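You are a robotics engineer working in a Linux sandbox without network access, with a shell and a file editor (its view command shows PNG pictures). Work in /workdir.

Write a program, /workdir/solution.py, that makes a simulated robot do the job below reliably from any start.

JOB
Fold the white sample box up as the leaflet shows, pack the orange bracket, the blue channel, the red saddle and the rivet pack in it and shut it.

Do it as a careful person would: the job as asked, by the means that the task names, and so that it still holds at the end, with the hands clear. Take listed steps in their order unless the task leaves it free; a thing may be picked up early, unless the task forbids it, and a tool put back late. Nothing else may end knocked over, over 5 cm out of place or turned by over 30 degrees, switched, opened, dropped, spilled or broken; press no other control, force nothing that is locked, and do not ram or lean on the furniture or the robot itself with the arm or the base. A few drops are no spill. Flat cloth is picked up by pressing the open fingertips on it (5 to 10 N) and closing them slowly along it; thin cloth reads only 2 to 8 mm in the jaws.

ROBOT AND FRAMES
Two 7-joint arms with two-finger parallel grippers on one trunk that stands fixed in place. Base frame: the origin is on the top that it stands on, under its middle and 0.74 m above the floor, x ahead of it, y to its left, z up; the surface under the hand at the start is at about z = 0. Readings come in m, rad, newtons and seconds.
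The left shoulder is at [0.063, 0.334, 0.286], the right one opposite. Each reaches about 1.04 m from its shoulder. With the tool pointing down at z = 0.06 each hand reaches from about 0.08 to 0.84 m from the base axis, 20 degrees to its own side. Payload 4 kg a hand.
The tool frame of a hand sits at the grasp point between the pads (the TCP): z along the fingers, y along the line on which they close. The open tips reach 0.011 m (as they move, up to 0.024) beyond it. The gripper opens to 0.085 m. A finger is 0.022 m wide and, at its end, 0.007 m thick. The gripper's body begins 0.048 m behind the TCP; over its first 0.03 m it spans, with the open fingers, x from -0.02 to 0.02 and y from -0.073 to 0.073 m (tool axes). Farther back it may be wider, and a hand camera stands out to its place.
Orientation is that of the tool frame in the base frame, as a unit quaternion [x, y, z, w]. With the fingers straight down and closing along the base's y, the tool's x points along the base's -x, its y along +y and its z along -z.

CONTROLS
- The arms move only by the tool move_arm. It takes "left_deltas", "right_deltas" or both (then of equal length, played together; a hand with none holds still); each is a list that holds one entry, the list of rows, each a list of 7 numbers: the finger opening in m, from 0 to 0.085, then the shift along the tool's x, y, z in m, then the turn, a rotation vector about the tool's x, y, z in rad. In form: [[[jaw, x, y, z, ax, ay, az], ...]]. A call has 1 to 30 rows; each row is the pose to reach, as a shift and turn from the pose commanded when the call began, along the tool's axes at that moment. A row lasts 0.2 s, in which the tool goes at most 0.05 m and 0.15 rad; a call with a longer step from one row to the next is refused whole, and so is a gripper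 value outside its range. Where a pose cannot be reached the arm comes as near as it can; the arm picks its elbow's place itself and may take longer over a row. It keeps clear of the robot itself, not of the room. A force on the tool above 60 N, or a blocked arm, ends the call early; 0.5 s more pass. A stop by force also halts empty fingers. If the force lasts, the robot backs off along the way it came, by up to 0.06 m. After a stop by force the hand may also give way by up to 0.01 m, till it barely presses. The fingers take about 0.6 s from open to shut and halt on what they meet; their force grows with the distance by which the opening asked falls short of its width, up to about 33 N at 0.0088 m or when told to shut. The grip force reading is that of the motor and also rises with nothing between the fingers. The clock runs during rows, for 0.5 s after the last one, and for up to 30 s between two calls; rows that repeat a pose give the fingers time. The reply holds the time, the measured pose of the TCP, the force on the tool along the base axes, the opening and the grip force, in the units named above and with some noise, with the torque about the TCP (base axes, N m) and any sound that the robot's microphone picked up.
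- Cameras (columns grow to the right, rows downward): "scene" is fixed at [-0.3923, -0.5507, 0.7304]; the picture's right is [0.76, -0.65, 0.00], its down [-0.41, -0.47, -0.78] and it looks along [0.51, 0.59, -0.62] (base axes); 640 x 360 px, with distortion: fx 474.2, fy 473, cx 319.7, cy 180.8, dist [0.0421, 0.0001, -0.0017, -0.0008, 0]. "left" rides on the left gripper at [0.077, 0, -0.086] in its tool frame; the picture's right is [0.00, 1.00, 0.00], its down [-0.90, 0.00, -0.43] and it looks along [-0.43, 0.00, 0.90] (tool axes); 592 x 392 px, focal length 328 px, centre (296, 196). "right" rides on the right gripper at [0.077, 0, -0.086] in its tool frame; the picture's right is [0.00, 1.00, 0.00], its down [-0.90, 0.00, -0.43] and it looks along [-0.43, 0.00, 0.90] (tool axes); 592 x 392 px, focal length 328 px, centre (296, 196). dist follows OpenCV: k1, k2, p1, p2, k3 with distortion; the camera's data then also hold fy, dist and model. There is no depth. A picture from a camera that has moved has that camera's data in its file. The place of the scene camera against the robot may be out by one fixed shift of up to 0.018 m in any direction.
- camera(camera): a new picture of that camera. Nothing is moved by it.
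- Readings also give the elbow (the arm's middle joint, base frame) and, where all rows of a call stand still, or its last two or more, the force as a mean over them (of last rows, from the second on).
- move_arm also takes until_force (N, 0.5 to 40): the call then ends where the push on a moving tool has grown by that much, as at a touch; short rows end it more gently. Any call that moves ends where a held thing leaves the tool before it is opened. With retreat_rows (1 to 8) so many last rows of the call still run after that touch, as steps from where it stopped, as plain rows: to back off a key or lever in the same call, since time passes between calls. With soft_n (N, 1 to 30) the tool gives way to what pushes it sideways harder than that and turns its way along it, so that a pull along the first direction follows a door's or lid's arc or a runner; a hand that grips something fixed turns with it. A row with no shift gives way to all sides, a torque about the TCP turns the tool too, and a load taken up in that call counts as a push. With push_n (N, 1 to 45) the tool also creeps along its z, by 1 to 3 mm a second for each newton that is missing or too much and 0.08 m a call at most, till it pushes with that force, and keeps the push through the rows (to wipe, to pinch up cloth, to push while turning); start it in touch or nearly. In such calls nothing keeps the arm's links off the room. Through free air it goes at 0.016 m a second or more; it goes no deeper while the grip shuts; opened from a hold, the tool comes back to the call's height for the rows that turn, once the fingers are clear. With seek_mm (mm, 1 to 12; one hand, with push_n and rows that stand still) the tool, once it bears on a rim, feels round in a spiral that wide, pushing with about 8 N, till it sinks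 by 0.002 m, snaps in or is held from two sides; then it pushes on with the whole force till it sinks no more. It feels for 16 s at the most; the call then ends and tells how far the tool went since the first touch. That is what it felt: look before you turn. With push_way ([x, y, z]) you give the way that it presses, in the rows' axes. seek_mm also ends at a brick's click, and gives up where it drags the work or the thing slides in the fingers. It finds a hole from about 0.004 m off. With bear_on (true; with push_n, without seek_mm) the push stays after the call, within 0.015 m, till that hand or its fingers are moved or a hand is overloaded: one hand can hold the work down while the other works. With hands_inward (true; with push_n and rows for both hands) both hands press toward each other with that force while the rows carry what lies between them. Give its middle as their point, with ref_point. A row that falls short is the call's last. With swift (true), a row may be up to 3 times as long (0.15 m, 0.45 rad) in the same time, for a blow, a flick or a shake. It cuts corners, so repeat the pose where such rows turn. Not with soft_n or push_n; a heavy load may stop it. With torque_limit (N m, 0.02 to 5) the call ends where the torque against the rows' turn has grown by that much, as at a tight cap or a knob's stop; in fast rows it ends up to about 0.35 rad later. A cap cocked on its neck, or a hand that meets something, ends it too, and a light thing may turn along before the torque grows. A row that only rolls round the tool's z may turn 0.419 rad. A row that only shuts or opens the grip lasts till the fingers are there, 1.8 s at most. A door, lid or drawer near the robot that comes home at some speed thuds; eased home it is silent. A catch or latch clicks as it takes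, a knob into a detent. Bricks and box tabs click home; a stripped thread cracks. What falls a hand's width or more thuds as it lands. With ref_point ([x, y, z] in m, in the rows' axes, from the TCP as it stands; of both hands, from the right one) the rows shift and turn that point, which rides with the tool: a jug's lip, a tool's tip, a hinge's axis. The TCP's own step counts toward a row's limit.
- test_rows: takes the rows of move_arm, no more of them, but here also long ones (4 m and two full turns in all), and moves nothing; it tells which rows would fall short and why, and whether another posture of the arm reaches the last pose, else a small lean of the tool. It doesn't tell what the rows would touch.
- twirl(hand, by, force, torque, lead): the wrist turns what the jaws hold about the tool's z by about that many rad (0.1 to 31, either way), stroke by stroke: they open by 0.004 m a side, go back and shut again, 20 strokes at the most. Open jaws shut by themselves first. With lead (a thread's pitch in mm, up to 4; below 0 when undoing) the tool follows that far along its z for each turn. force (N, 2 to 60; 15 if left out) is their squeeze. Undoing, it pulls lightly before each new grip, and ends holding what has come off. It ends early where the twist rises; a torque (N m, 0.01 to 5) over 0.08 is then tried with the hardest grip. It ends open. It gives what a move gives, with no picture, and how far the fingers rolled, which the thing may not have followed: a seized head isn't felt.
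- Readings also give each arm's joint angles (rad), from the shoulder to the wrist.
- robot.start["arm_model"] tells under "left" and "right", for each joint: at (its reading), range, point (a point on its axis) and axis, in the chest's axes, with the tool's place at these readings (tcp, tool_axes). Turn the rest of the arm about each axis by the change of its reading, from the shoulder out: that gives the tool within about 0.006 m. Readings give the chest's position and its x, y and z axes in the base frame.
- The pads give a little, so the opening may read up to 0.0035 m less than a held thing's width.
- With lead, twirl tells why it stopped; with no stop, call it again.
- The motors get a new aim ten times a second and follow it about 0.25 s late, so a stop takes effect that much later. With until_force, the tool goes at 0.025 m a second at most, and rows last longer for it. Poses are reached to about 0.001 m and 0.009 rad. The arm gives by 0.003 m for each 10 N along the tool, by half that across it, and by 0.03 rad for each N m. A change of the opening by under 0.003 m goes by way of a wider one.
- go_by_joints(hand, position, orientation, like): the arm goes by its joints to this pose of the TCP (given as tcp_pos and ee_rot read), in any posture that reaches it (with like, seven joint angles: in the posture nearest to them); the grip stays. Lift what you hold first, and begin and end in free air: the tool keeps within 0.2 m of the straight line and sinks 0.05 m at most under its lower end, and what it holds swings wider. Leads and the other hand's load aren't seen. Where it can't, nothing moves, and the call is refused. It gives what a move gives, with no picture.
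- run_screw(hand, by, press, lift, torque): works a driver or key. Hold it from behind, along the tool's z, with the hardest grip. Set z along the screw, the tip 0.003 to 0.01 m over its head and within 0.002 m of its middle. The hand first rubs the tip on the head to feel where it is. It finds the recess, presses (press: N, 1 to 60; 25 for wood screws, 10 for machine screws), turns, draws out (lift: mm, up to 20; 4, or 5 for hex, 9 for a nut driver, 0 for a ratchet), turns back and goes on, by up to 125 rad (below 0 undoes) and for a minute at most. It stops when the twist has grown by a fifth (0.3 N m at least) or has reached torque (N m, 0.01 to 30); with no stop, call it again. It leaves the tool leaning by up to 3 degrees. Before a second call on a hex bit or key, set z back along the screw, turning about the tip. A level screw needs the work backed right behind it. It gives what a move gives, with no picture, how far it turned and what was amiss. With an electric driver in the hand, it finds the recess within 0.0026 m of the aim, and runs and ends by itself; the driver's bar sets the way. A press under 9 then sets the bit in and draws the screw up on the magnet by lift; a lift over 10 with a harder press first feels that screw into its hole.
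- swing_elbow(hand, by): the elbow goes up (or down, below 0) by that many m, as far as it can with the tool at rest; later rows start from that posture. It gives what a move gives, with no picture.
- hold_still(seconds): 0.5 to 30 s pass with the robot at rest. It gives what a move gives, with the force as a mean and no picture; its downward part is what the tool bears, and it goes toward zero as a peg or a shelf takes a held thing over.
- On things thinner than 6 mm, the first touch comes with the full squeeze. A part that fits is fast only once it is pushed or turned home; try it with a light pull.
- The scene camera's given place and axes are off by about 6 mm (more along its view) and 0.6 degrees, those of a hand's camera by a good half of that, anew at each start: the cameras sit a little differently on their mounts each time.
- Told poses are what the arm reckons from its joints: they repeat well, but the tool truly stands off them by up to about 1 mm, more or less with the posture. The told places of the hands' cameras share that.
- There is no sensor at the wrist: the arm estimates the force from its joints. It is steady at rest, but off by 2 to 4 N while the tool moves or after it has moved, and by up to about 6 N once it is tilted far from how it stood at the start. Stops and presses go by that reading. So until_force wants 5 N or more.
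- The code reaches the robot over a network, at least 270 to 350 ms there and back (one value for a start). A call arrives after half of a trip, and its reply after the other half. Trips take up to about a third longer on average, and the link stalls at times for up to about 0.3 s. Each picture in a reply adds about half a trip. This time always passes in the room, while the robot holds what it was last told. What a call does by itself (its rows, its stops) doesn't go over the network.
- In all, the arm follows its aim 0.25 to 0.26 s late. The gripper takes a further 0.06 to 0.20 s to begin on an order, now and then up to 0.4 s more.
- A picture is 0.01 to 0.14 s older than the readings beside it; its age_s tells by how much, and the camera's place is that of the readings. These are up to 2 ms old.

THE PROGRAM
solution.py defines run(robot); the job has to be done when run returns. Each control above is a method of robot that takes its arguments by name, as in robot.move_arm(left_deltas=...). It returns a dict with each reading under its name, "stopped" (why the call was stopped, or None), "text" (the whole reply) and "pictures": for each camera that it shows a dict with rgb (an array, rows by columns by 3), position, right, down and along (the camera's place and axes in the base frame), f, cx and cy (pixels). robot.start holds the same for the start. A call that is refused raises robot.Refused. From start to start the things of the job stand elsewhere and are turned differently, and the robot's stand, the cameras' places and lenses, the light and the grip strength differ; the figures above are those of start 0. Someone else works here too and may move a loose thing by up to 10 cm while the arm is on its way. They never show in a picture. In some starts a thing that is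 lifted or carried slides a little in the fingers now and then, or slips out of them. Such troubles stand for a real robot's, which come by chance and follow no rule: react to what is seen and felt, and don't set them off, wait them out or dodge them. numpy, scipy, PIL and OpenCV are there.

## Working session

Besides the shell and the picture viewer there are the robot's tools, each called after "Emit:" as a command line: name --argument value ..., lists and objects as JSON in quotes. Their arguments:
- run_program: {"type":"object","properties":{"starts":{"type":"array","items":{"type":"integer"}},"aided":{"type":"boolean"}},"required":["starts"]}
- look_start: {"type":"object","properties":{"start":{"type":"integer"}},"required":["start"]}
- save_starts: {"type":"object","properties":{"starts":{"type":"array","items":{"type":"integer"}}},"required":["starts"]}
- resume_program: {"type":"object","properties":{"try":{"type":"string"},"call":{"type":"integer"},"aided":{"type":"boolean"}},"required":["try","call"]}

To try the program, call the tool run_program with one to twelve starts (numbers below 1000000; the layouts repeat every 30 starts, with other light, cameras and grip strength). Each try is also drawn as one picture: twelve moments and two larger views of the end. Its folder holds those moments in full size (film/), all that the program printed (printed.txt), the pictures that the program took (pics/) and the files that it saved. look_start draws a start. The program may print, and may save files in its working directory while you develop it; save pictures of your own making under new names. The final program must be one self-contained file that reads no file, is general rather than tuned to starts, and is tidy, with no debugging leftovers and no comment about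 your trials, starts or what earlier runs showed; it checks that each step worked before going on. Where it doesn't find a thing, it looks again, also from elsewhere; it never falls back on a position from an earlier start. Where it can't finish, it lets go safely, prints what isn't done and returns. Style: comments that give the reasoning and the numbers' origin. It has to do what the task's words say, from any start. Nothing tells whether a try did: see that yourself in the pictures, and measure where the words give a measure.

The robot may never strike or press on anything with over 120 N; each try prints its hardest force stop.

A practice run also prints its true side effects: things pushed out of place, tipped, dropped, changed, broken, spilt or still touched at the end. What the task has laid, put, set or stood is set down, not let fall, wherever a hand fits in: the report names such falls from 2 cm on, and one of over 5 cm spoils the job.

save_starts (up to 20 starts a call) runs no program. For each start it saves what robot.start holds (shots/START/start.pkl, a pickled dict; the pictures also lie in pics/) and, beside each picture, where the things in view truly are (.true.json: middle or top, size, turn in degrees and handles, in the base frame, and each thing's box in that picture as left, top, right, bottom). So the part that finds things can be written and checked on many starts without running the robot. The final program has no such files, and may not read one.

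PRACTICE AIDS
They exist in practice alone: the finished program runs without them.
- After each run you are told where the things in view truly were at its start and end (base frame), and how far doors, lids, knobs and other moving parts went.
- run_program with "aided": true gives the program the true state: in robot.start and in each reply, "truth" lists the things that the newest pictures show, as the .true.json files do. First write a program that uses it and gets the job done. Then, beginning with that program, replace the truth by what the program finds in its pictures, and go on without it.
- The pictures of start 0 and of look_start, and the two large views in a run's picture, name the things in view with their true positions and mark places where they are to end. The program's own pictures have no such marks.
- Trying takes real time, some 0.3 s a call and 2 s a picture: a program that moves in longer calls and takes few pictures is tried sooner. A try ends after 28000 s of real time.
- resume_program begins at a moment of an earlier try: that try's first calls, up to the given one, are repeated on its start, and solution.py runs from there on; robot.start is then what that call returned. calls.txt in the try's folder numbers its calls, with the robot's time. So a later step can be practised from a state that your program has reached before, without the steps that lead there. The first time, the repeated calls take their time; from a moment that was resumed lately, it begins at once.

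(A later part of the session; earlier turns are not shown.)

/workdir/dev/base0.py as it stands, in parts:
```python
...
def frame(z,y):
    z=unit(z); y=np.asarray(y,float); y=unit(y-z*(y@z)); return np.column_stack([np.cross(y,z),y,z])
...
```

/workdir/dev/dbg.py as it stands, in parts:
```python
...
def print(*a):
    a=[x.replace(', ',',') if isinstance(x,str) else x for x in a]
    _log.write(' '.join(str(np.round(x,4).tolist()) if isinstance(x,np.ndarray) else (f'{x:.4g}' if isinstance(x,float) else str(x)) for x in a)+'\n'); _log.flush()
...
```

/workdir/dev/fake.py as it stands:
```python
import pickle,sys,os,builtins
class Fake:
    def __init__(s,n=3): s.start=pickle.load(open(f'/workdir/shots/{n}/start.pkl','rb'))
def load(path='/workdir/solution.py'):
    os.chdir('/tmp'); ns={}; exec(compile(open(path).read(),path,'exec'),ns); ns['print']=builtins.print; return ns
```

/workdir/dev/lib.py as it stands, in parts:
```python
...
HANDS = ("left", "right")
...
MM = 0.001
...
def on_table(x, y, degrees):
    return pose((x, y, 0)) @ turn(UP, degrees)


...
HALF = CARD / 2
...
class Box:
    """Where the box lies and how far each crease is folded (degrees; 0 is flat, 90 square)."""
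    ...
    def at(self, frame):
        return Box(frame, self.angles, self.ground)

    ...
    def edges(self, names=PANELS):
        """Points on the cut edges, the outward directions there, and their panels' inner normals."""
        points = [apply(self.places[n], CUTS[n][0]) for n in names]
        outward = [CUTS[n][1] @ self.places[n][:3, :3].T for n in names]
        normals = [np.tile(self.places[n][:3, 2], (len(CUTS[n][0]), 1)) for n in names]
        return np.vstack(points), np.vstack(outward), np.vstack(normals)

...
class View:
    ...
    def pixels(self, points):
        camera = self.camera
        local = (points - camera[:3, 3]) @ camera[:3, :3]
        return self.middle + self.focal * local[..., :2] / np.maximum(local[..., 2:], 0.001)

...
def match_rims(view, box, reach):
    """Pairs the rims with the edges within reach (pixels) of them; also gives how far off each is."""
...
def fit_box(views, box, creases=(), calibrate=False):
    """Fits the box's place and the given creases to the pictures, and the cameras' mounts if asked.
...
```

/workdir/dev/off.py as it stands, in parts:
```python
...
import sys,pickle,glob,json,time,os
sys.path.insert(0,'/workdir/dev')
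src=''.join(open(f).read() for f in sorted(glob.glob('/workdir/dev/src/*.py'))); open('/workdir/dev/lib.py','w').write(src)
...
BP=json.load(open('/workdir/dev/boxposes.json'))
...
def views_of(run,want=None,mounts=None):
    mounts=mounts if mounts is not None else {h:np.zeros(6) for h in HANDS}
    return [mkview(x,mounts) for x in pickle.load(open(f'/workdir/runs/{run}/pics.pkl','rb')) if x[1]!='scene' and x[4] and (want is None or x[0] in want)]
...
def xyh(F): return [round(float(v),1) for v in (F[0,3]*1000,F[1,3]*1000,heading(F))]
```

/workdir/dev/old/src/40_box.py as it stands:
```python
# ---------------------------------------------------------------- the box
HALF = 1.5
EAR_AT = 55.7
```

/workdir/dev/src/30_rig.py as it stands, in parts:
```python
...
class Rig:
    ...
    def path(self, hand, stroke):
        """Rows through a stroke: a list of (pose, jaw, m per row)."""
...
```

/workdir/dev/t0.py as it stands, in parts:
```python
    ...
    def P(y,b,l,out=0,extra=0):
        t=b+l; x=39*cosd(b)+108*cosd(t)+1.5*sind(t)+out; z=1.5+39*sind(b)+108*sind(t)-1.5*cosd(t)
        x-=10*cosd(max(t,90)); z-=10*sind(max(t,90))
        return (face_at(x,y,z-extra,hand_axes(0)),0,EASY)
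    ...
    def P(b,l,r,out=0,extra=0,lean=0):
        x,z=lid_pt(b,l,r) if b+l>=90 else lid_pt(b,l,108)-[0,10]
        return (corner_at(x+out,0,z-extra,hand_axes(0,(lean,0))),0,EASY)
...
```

```bash
cd /workdir; cat > /tmp/a.py <<'EOF'
import sys; sys.path.insert(0,'/workdir/dev')
from off import *
for n in (16,24):
    b=BP[str(n)]; T=on_table(b[0],b[1],np.degrees(b[2]))
    A=views_of(f'058_start{n}')
    for h in HANDS:
        V=[v for v in A if v.hand==h]
        box,q=fit_box(V,Box(T)); box,q=fit_box(V,box,calibrate=True)
        print(n,h,len(V),xyh(np.linalg.inv(T)@box.frame),round(q,2),(V[0].mounts[h]*1000).round(1))
        M=[match_rims(v,box,3)[0] for v in V]; m0=V[0].mounts[h]*1000
        def f(x,free):
            V[0].mounts[h]=x[:6]*MM; P,O,N=box.at(box.frame@on_table(x[6]*MM,x[7]*MM,x[8])).edges(); out=[]; k=x[9:]*free
            for v,(i,fa,t,a) in zip(V,M):
                p=(v.pixels(P[i]+N[i]*fa[:,None]*HALF*MM)-v.middle)/v.focal
                p=p*(1+k[3]*.01*(p**2).sum(1,keepdims=True))*(v.focal+k[0])+v.middle+k[1:3]
                out.append(((p-t)*a).sum(1)+k[4])
            return np.concatenate(out+[x[9:]*1e-3])
        for free in ([0,0,0,0,0],[0,0,0,0,1],[1,1,1,1,1]):
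            r=least_squares(f,np.r_[m0,np.zeros(8)],loss='cauchy',f_scale=.5,args=(np.array(free),))
            print('   ',r.x.round(1).tolist(),np.median(abs(r.fun)).round(3))
EOF
python3 /tmp/a.py
```

```text
16 left 10 [0.8, 0.7, -0.2] 0.9 [ 1.3 -3.9  5.7 -4.6  3.7  7.6]
    [1.2, -3.9, 5.7, -4.6, 3.8, 7.6, 0.0, 0.0, -0.0, 0.0, 0.0, 0.0, 0.0, 0.0] 0.48
    [1.2, -3.9, 5.4, -4.8, 3.9, 7.1, 0.1, 0.0, 0.0, 0.0, 0.0, 0.0, 0.0, 0.2] 0.455
    [1.4, -3.6, 3.1, -4.7, 3.0, 9.0, -0.4, 0.0, -0.1, 2.5, -0.0, 0.3, 0.4, 0.0] 0.423
16 right 10 [-1.1, 0.3, 0.4] 0.89 [-0.2  2.9  2.6 -4.1  1.5 -3.4]
    [-0.3, 2.9, 2.6, -4.1, 1.4, -3.1, -0.0, 0.0, -0.0, 0.0, 0.0, 0.0, 0.0, 0.0] 0.49
    [-0.2, 2.9, 2.4, -4.3, 1.3, -2.9, 0.1, 0.0, -0.0, 0.0, 0.0, 0.0, 0.0, 0.1] 0.435
    [-0.3, 2.9, 2.2, -3.8, 0.5, -2.8, 0.0, -0.0, -0.0, 0.5, -0.4, -0.1, -0.1, 0.1] 0.428
24 left 7 [-1.1, -1.3, 0.4] 0.91 [-3.6  2.6  5.4 -4.4  2.9 -7.7]
    [-3.3, 2.7, 5.4, -4.3, 1.8, -6.6, 0.1, 0.0, -0.1, 0.0, 0.0, 0.0, 0.0, 0.0] 0.256
    [-3.4, 2.8, 2.8, -6.2, 1.5, -4.7, 0.6, 0.0, -0.2, 0.0, 0.0, 0.0, 0.0, 1.0] 0.293
    [-3.3, 3.1, 3.1, 4.5, 2.6, -6.6, 0.4, 0.0, -0.0, -2.6, 0.3, -3.9, 1.4, 1.8] 0.264
24 right 10 [-0.8, 0.6, 0.6] 0.91 [-1.3 -0.6 -4.   2.7  7.1 -0.1]
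    [-1.3, -0.7, -4.0, 2.7, 7.1, 0.2, 0.1, 0.0, 0.0, 0.0, 0.0, 0.0, 0.0, 0.0] 0.297
    [-1.3, -0.7, -5.0, 1.7, 7.2, -0.4, 0.2, -0.0, 0.0, 0.0, 0.0, 0.0, 0.0, 0.4] 0.342
    [-1.2, 0.1, -8.9, 5.0, 9.4, -5.3, -0.6, -0.0, 0.3, 3.2, 0.5, -0.3, 1.2, 0.3] 0.289
```

```bash
cd /workdir && ls dev dev/src && cat dev/src/10_head.py dev/src/20_arm.py
```

```text
dev:
base0.py
boxposes.json
build.sh
dbg.py
fake.py
last.sh
lay.py
lib.py
mont.py
off.py
old
sheet.py
src
t.py
t0.py
t_056.py
tools.py

dev/src:
10_head.py
20_arm.py
30_rig.py
40_box.py
45_sight.py
50_strokes.py
"""Folds the white sample box as its leaflet shows, packs the four parts and shuts it."""
import functools
import itertools

import cv2
import numpy as np
from scipy.ndimage import map_coordinates
from scipy.optimize import least_squares
from scipy.spatial.transform import Rotation

HANDS = ("left", "right")
UP = np.array([0.0, 0.0, 1.0])
MM = 0.001


class Trouble(Exception):
    """A step did not go as planned; the text says what is amiss."""


# ---------------------------------------------------------------- geometry

def unit(v):
    v = np.asarray(v, float)
    return v / np.linalg.norm(v, axis=-1, keepdims=True)


def sind(degrees):
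    return np.sin(np.radians(degrees))


def cosd(degrees):
    return np.cos(np.radians(degrees))


def wrap(angle, period=360):
    """The angle nearest to zero that is the same but for whole periods."""
    return (angle + period / 2) % period - period / 2


def pose(place=(0, 0, 0), axes=np.eye(3)):
    out = np.eye(4)
    out[:3, :3], out[:3, 3] = axes, place
    return out


def turn(axis, degrees, about=(0, 0, 0)):
    """The rigid motion that turns about a line."""
    axes = Rotation.from_rotvec(unit(axis) * np.radians(degrees)).as_matrix()
    return pose(about - axes @ np.asarray(about, float), axes)


def on_table(x, y, degrees):
    return pose((x, y, 0)) @ turn(UP, degrees)


def heading(frame):
    return np.degrees(np.arctan2(frame[1, 0], frame[0, 0]))


def apply(frame, points):
    return np.asarray(points, float) @ frame[:3, :3].T + frame[:3, 3]


def raised(frame, height):
    return pose(UP * height) @ frame


def between(a, b, step, step_rad):
    """Evenly spaced poses after a up to b, none farther apart than the given steps."""
    spin = Rotation.from_matrix(a[:3, :3].T @ b[:3, :3]).as_rotvec()
    shift = b[:3, 3] - a[:3, 3]
    n = int(max(np.linalg.norm(shift) / step, np.linalg.norm(spin) / step_rad)) + 1
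    return [pose(a[:3, 3] + shift * k / n, a[:3, :3] @ Rotation.from_rotvec(spin * k / n).as_matrix())
            for k in range(1, n + 1)]


# ---------------------------------------------------------------- the robot's body

OPEN = 0.085


def tip_length(jaw):
    """How far the fingertips reach beyond the TCP.

    They ride on parallel links of 57.5 mm, which gives the stated 0.011 m open and 0.024 m shut.
    """
    return np.sqrt(0.0575 ** 2 - (jaw / 2 - 0.0055) ** 2) - 0.033


def beads(a, b, radius, count):
    """A rod as a row of balls (x, y, z, radius)."""
    return np.column_stack([np.linspace(a, b, count), np.full(count, radius)])


# The hand, in the tool frame, and the camera mast between the arms, as
# balls; both are measured from side views.
HAND_BALLS = MM * np.vstack([
    [[0, 0, 8, 16], [0, 0, -20, 22], [0, 45, -55, 24], [0, -45, -55, 24], [0, 0, -70, 26],
     [82, 0, -97, 22], [-40, 0, -100, 22], [55, 22, -152, 30], [55, -22, -152, 30]],
    beads((0, 0, -125), (0, 0, -265), 39, 5)])
MAST_BALLS = MM * np.vstack([
    [[5, 0, 30, 50], [52, 14, 108, 24], [52, -14, 108, 24]],
    beads((5, 0, 118), (-140, 0, 720), 22, 16), [[-120, 0, 840, 80]]])


def gap(a, b):
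    """The least distance between two sets of balls; leading axes are broadcast."""
    a, b = a.astype(np.float32), b.astype(np.float32)
    square = ((a[..., :3] ** 2).sum(-1)[..., None] + (b[..., :3] ** 2).sum(-1)[..., None, :]
              - 2 * a[..., :3] @ np.swapaxes(b[..., :3], -1, -2))
    return (np.sqrt(np.abs(square)) - a[..., 3, None] - b[..., None, :, 3]).min((-1, -2))


def finger_corners(jaw=0.0):
    """The corners of both fingers' ends in the tool frame: the pads and their thicker backing."""
    return np.array([[x, side * (jaw / 2 + y), tip_length(jaw) - back] for x in (-0.011, 0.011) for side in (-1, 1)
                     for y, back in ((0.0065, 0), (0.012, 0.006))])


def hand_axes(camera_way, lean=(0, 0)):
    """Tool axes, pointing down: the camera faces camera_way, then the wrist leans toward x and y (degrees)."""
    upright = turn(UP, camera_way)[:3, :3] * [1, -1, -1]
    return Rotation.from_rotvec(np.radians([-lean[1], lean[0], 0])).as_matrix() @ upright


def tip_at(place, axes, jaw=0.0):
    """The tool pose with the fingertips' middle over a place and their lowest corner at its height."""
    offset = axes[:, 2] * tip_length(jaw)
    offset[2] = (finger_corners(jaw) @ axes[2]).min()
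    return pose(place - offset, axes)


class Arm:
    """One arm as shoulder, elbow and wrist. The links' side offsets of about 0.01 m are left out."""

    SWIVELS = np.array([-40, -20, 0, 20, 40])      # degrees of elbow swing from straight up
    MOUNT = np.array([-1, -1, 1])                  # the hand sits on the last joint by half a turn

    def __init__(self, model, chest):
        points = np.array(model["point"]) + chest
        self.low, self.high = np.array(model["range"]).T
        self.low[[1, 5]] = 0       # a straight shoulder or wrist is singular, so count it as an end
        self.shoulder = np.array([*points[0, :2], points[1, 2]])
        self.upper = np.linalg.norm(points[3] - points[1])
        self.fore = np.linalg.norm(points[5] - points[3])
        self.hand = np.linalg.norm(np.array(model["tcp"]) + chest - points[5])
        # The joints are z-y-z-y-z-y-z; the rolling ones count the other way on the right arm.
        side = -np.sign(model["axis"][0][2])
        self.signs = np.array([-side, 1, side, 1, side, 1, side])
        self.foot = beads((*self.shoulder[:2], 0.04), self.shoulder, 0.052, 6)

    def postures(self, tools):
        """Joint angles for each swivel (first axis) and pose (second axis)."""
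        swivels = np.radians(np.repeat(self.SWIVELS, len(tools)))[:, None]
        tools = np.tile(tools, (len(self.SWIVELS), 1, 1))
        line = tools[:, :3, 3] - self.hand * tools[:, :3, 2] - self.shoulder
        bend = ((line ** 2).sum(1) - self.upper ** 2 - self.fore ** 2) / (2 * self.upper * self.fore)
        bend, line = np.arccos(np.clip(bend, -1, 1))[:, None], unit(line)
        hinge = Rotation.from_rotvec(line * swivels).apply(unit(np.cross(UP, line)))
        rise = np.arctan2(self.fore * np.sin(bend), self.upper + self.fore * np.cos(bend))
        upper = Rotation.from_rotvec(-hinge * rise).apply(line)
        shoulder = Rotation.from_matrix(np.stack([np.cross(hinge, upper), hinge, upper], 2))
        wrist = (shoulder * Rotation.from_euler("Y", bend)).inv() * Rotation.from_matrix(tools[:, :3, :3] * self.MOUNT)
        q = np.hstack([shoulder.as_euler("ZYZ"), bend, wrist.as_euler("ZYZ")]) * self.signs
        return q.reshape(len(self.SWIVELS), -1, 7)

    def leeway(self, q):
        """How far the joint nearest to one of its ends is from it, in rad.

        The elbow counts fourfold: its angle is fixed by the pose, so it does not wander.
        """
        return (np.minimum(q - self.low, self.high - q) * [1, 2, 1, 4, 1, 1, 1]).min(-1)

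    def chain(self, q):
        """The elbows, the wrists and the tool axes of a list of postures."""
        angles = np.reshape(q, (-1, 7)) * self.signs
        upper = Rotation.from_euler("ZYZ", angles[:, :3])
        fore = upper * Rotation.from_euler("Y", angles[:, 3:4])
        axes = (fore * Rotation.from_euler("ZYZ", angles[:, 4:])).as_matrix() * self.MOUNT
        elbow = self.shoulder + upper.apply(UP * self.upper)
        return elbow, elbow + fore.apply(UP * self.fore), axes

    def tool(self, q):
        _, (wrist,), (axes,) = self.chain(q)
        return pose(wrist + self.hand * axes[:, 2], axes)

    def balls(self, q):
        """The hand and the links as balls, for any array of postures."""
        elbow, wrist, axes = self.chain(q)
        hand = wrist[:, None] + (HAND_BALLS[:, :3] + UP * self.hand) @ axes.transpose(0, 2, 1)
        links = np.vstack([np.linspace(wrist, elbow, 6), np.linspace(elbow, self.shoulder, 7)[1:]])
        places = np.concatenate([hand, links.transpose(1, 0, 2)], 1)
        radii = np.broadcast_to(np.r_[HAND_BALLS[:, 3], np.full(12, 0.052)], places.shape[:2])
        return np.dstack([places, radii]).reshape(*np.shape(q)[:-1], -1, 4)
```

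```bash
cd /workdir && cat dev/src/30_rig.py dev/src/40_box.py
```

```text
# ---------------------------------------------------------------- moving the hands

FAST, EASY, SLOW = 0.045, 0.012, 0.003      # m per row of 0.2 s
AMPLE = 0.03                                # m of room round an arm that needs no more thought


def other(hand):
    return HANDS[1 - HANDS.index(hand)]


class Rig:
    """Moves the hands through poses given in the base frame."""

    def __init__(self, robot):
        self.robot = robot
        self.now = robot.start
        chest = np.array(robot.start["chest position"])
        self.arms = {h: Arm(robot.start["arm_model"][h], chest) for h in HANDS}
        self.aim = {h: self.tool(h) for h in HANDS}
        self.jaw = {h: float(np.clip(self.width(h), 0, OPEN)) for h in HANDS}
        self.room = np.array([[0.0, 0.0, -9.0, 0.0]])      # balls for what stands on the table
        self.mounts = {h: np.zeros(6) for h in HANDS}      # how each camera sits off its told pose
        self.clicks = 0

    def tool(self, hand):
        return pose(self.now[hand + "_tcp_pos"], Rotation.from_quat(self.now[hand + "_ee_rot"]).as_matrix())

    def joints(self, hand):
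        return np.array(self.now[hand + "_joint angles"])

    def force(self, hand):
        return np.array(self.now[hand + "_ft_force"])

    def width(self, hand):
        return self.now[hand + "_width"]

    def wait(self, seconds):
        self.now = self.robot.hold_still(seconds=seconds)

    def play(self, paths, **options):
        """Runs rows of (pose, jaw), a list for each moving hand; tells whether a touch ended them."""
        count = max(len(path) for path in paths.values())
        paths = {h: path + path[-1:] * (count - len(path)) for h, path in paths.items()}
        first = 0
        while first < count:
            rows = {h: self.rows(h, path[first:first + 30]) for h, path in paths.items()}
            n = min(len(r) for r in rows.values())
            self.now = self.robot.move_arm(**{h + "_deltas": [r[:n]] for h, r in rows.items()}, **options)
            first += n
            for h, path in paths.items():
                self.aim[h], self.jaw[h] = path[first - 1]
            short = "out of reach" in self.now["text"]
            if short or self.now["stopped"]:
                # The robot then counts its next rows from where the hand has got to.
                for h in paths:
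                    self.aim[h] = self.tool(h)
                if short or "until_force" not in options:
                    raise Trouble(self.now["stopped"] or "a pose is out of reach")
                return True
        return False

    def rows(self, hand, path):
        """The first part of a path as rows, as far as a rotation vector tells its turn clearly."""
        rows = []
        for tool, jaw in path:
            step = np.linalg.inv(self.aim[hand]) @ tool
            spin = Rotation.from_matrix(step[:3, :3]).as_rotvec()
            if np.linalg.norm(spin) > 2.9:
                break
            rows.append([float(jaw), *step[:3, 3].tolist(), *spin.tolist()])
        return rows

    def path(self, hand, stroke):
        """Rows through a stroke: a list of (pose, jaw, m per row)."""
        rows, last, last_jaw = [], self.aim[hand], self.jaw[hand]
        for tool, jaw, pace in stroke:
            leg = between(last, tool, pace, min(0.14, pace * 15))
            rows += zip(leg, np.linspace(last_jaw, jaw, len(leg) + 1)[1:])
            last, last_jaw = tool, jaw
        return rows

    def move(self, hand, stroke, **options):
        return self.play({hand: self.path(hand, stroke)}, **options)

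    def grip(self, hand, jaw):
        self.play({hand: [(self.aim[hand], jaw)] * 3})

    def clearance(self, hand, balls):
        """The room between an arm and the mast, the arms' feet and what stands around."""
        fixed = np.vstack([MAST_BALLS, self.arms[other(hand)].foot, self.room])
        return np.minimum(gap(balls, fixed), gap(balls[..., :len(HAND_BALLS), :], self.arms[hand].foot))

    def rate(self, hand, runs):
        """Rates equally long runs of poses: for each its ease, its postures and the balls it sweeps.

        Ease is 0 at the very limit and 1 with 0.4 rad to the joints' ends and 30 mm of room.
        """
        arm, runs = self.arms[hand], np.asarray(runs)
        q = arm.postures(runs.reshape(-1, 4, 4)).reshape(-1, *runs.shape[:2], 7)
        ease = np.minimum(arm.leeway(q).min(2) / 0.4, 1)
        ease[np.abs(np.diff(q, axis=2)).max((2, 3), initial=0) > 3] = -1      # a joint would pass its end
        best = (ease - np.abs(arm.SWIVELS)[:, None] / 500).argmax(0), np.arange(len(runs))
        balls = arm.balls(q[best])
        ease = np.minimum(ease[best], self.clearance(hand, balls).min(1) / AMPLE)
        return ease, q[best], balls.reshape(len(runs), -1, 4)

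    def rest(self, hand):
        """A pose and posture out of the way: high, in front of the arm's own shoulder."""
        side = np.sign(self.arms[hand].shoulder[1])
        tool = tip_at(np.array([0.38, 0.36 * side, 0.22]), hand_axes(0))
        return tool, self.rate(hand, [[tool]])[1][0, 0]

    def way_room(self, moves, floor):
        """The least room on the way through (hand, (pose, posture)) moves made by the joints."""
        q, room = {h: self.joints(h) for h in HANDS}, np.inf
        for hand, (_, goal) in moves:
            balls = self.arms[hand].balls(np.linspace(q[hand], goal, 16)[1:])
            still = self.arms[other(hand)].balls(q[other(hand)])
            room = min(room, self.clearance(hand, balls).min(), gap(balls, still).min(),
                       (balls[..., 2] - balls[..., 3]).min() - floor)
            q[hand] = goal
        return room

    def travel(self, goals, floor):
        """Takes hands to their (pose, posture) above the height floor, making way for each other."""
        plans = [list(order) for order in itertools.permutations(goals.items())]
        detours = [[(h, self.rest(h)) for h in order] for n in (0, 1, 2) for order in itertools.permutations(HANDS, n)]
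        plan = max((detour + plan for detour in detours for plan in plans),
                   key=lambda moves: min(self.way_room(moves, floor), 0.015) - 0.002 * len(moves))
        for hand, (tool, like) in plan:
            self.jump(hand, tool, like)

    def jump(self, hand, tool, like, splits=2):
        """Goes by the joints to a pose in free air; that also makes the aim exactly known."""
        try:
            self.now = self.robot.go_by_joints(hand=hand, position=tool[:3, 3].tolist(), like=like.tolist(),
                                               orientation=Rotation.from_matrix(tool[:3, :3]).as_quat().tolist())
        except self.robot.Refused as why:
            if not splits:
                raise Trouble(f"the {hand} arm finds no way: {why}") from None
            # A long way bulges more than the robot allows; its halves bulge a quarter as much.
            midway = (self.joints(hand) + like) / 2
            self.jump(hand, self.arms[hand].tool(midway), midway, splits - 1)
            self.jump(hand, tool, like, splits - 1)
        self.aim[hand] = self.tool(hand) if self.now["stopped"] else tool
        if self.now["stopped"]:
            raise Trouble(self.now["stopped"])

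    def look(self, hand):
        """A picture from a hand's camera."""
        body = [MAST_BALLS, self.arms[hand].balls(self.joints(hand))[len(HAND_BALLS):],
                self.arms[other(hand)].balls(self.joints(other(hand)))] + [arm.foot for arm in self.arms.values()]
        picture = self.robot.camera(camera=hand)["pictures"][hand]
        return View(hand, picture, self.mounts, self.tool(hand), self.width(hand), np.vstack(body))


# ---------------------------------------------------------------- the box
# The blank is given lying flat, in mm: origin on the table under the base's middle, u toward the
# lid, v to the left. The figures are measured from close pictures of the flat blank.

CARD = 3.0              # thickness; the creases bend about its middle
HALF = CARD / 2
WALL = 39.0             # height of the walls, from crease to crease or edge
DEPTH, WIDTH = 118.0, 193.0
EAR_AT = 55.7           # the ears' creases, from the middle of a side
ROLL_TOP, INNER = 7.0, 37.5
LID, WING, FLAP = 108.0, 30.0, 31.0

SIDES = {1: "left side", -1: "right side"}
WINGS = {1: "left wing", -1: "right wing"}
EARS = {(1, 1): "left back ear", (1, -1): "left front ear", (-1, 1): "right back ear", (-1, -1): "right front ear"}


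class Panel:
    """A stiff piece of the card, joined to its parent by a crease."""

    def __init__(self, parent, crease, corners):
        self.parent = parent
        # The crease's frame: origin on the table, x outward over the panel, y along the crease.
        self.crease = on_table(crease[0] * MM, crease[1] * MM, crease[2])
        self.corners = cv2.convexHull(np.float32(corners))[:, 0].astype(float) * MM
        self.runs = np.roll(self.corners, -1, 0) - self.corners
        self.normals = unit(self.runs[:, ::-1] * [1, -1])

    def fold(self, degrees):
        return turn(-self.crease[:3, 1], degrees, self.crease[:3, 3] + UP * HALF * MM)

    def covers(self, points):
        return (points[:, :2] @ self.normals.T <= (self.corners * self.normals).sum(1)).all(1)


def make_panels():
    def both(*corners):
        return [(u, v * side) for u, v in corners for side in (1, -1)]

    panels = {
        "base": Panel(None, (0, 0, 0), both((-59, 96.5), (59, 96.5))),
        "front wall": Panel("base", (-59, 0, 180), both((-59, 97.5), (-98, 97.5))),
        "wall top": Panel("front wall", (-98, 0, 180), both((-98, 92.5), (-105, 92.5))),
        "inner wall": Panel("wall top", (-105, 0, 180), both((-105, 92.5), (-142.5, 90))),
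        "back wall": Panel("base", (59, 0, 0), both((59, 96), (98, 96))),
        "lid": Panel("back wall", (98, 0, 0), both((98, 92), (206, 92))),
        "flap": Panel("lid", (206, 0, 0), both((206, 86), (237, 77)))}
    for s in (1, -1):
        panels[SIDES[s]] = Panel("base", (0, 96.5 * s, 90 * s),
                                 [(u, v * s) for u in (-EAR_AT, EAR_AT) for v in (96.5, 135.5)])
        wing = [(109, 92), (116, 108), (128, 118), (142, 122), (191, 122), (202, 92)]
        panels[WINGS[s]] = Panel("lid", (165, 92 * s, 90 * s), np.multiply(wing, (1, s)))
    for (s, end), name in EARS.items():
        ear = [(EAR_AT, 99), (105.5, 99), (105.5, 123), (86, 133), (EAR_AT, 133)]
        panels[name] = Panel(SIDES[s], (EAR_AT * end, 116 * s, 90 - 90 * end), np.multiply(ear, (end, s)))
    return panels


PANELS = make_panels()


def cut_edges(name):
    """Points every 5 mm along a panel's cut edges, and the outward direction at each."""
    panel, points, outward = PANELS[name], [], []
    for corner, run, normal in zip(panel.corners, panel.runs, panel.normals):
        n = int(np.linalg.norm(run) / 0.005)
        points += [[*(corner + run * (k + 0.5) / n), HALF * MM] for k in range(n)]
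        outward += [[*normal, 0]] * n
    points, outward = np.array(points), np.array(outward)
    cut = ~np.any([p.covers(points + outward * MM) for p in PANELS.values()], 0)
    if name == "inner wall":
        cut &= np.abs(np.abs(points[:, 1]) - 0.052) > 0.02      # its two tabs stand out there
    return points[cut], outward[cut]


CUTS = {name: cut_edges(name) for name in PANELS}


class Box:
    """Where the box lies and how far each crease is folded (degrees; 0 is flat, 90 square)."""

    def __init__(self, frame, angles=None, ground="base"):
        self.frame, self.ground = frame, ground      # ground is the panel that lies on the table
        self.angles = angles or dict.fromkeys(PANELS, 0.0)

    def at(self, frame):
        return Box(frame, self.angles, self.ground)

    def folded(self, angles):
        return Box(self.frame, {**self.angles, **angles}, self.ground)

    def crease(self, name):
        return self.frame @ PANELS[name].crease

    def places(self):
        """For each panel, the motion from the flat blank to where it is now."""
        own = {None: np.eye(4)}
        for name, panel in PANELS.items():
            own[name] = own[panel.parent] @ panel.fold(self.angles[name]) if self.angles[name] else own[panel.parent]
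        root = self.frame @ np.linalg.inv(own[self.ground])
        return {name: root @ own[name] for name in PANELS}

    def edges(self, names=PANELS):
        """Points on the cut edges, the outward directions there, and their panels' inner normals."""
        points = [apply(self.places[n], CUTS[n][0]) for n in names]
        outward = [CUTS[n][1] @ self.places[n][:3, :3].T for n in names]
        normals = [np.tile(self.places[n][:3, 2], (len(CUTS[n][0]), 1)) for n in names]
        return np.vstack(points), np.vstack(outward), np.vstack(normals)

    def sight(self, eye, points):
        """Tells for each point whether card lies in front of it, and whether card lies behind it."""
        front, behind = np.zeros((2, len(points)), bool)
        reach = np.linalg.norm(points - eye, axis=1)
        for name, place in self.places.items():
            start, ends = ((p - place[:3, 3]) @ place[:3, :3] for p in (eye, points))
            share = (HALF * MM - start[2]) / (ends[:, 2] - start[2] + 1e-9)
            hit = PANELS[name].covers(start + share[:, None] * (ends - start))
            front |= hit & ((share - 1) * reach < -CARD * MM)
            behind |= hit & ((share - 1) * reach >= -CARD * MM)
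        return front, behind
```

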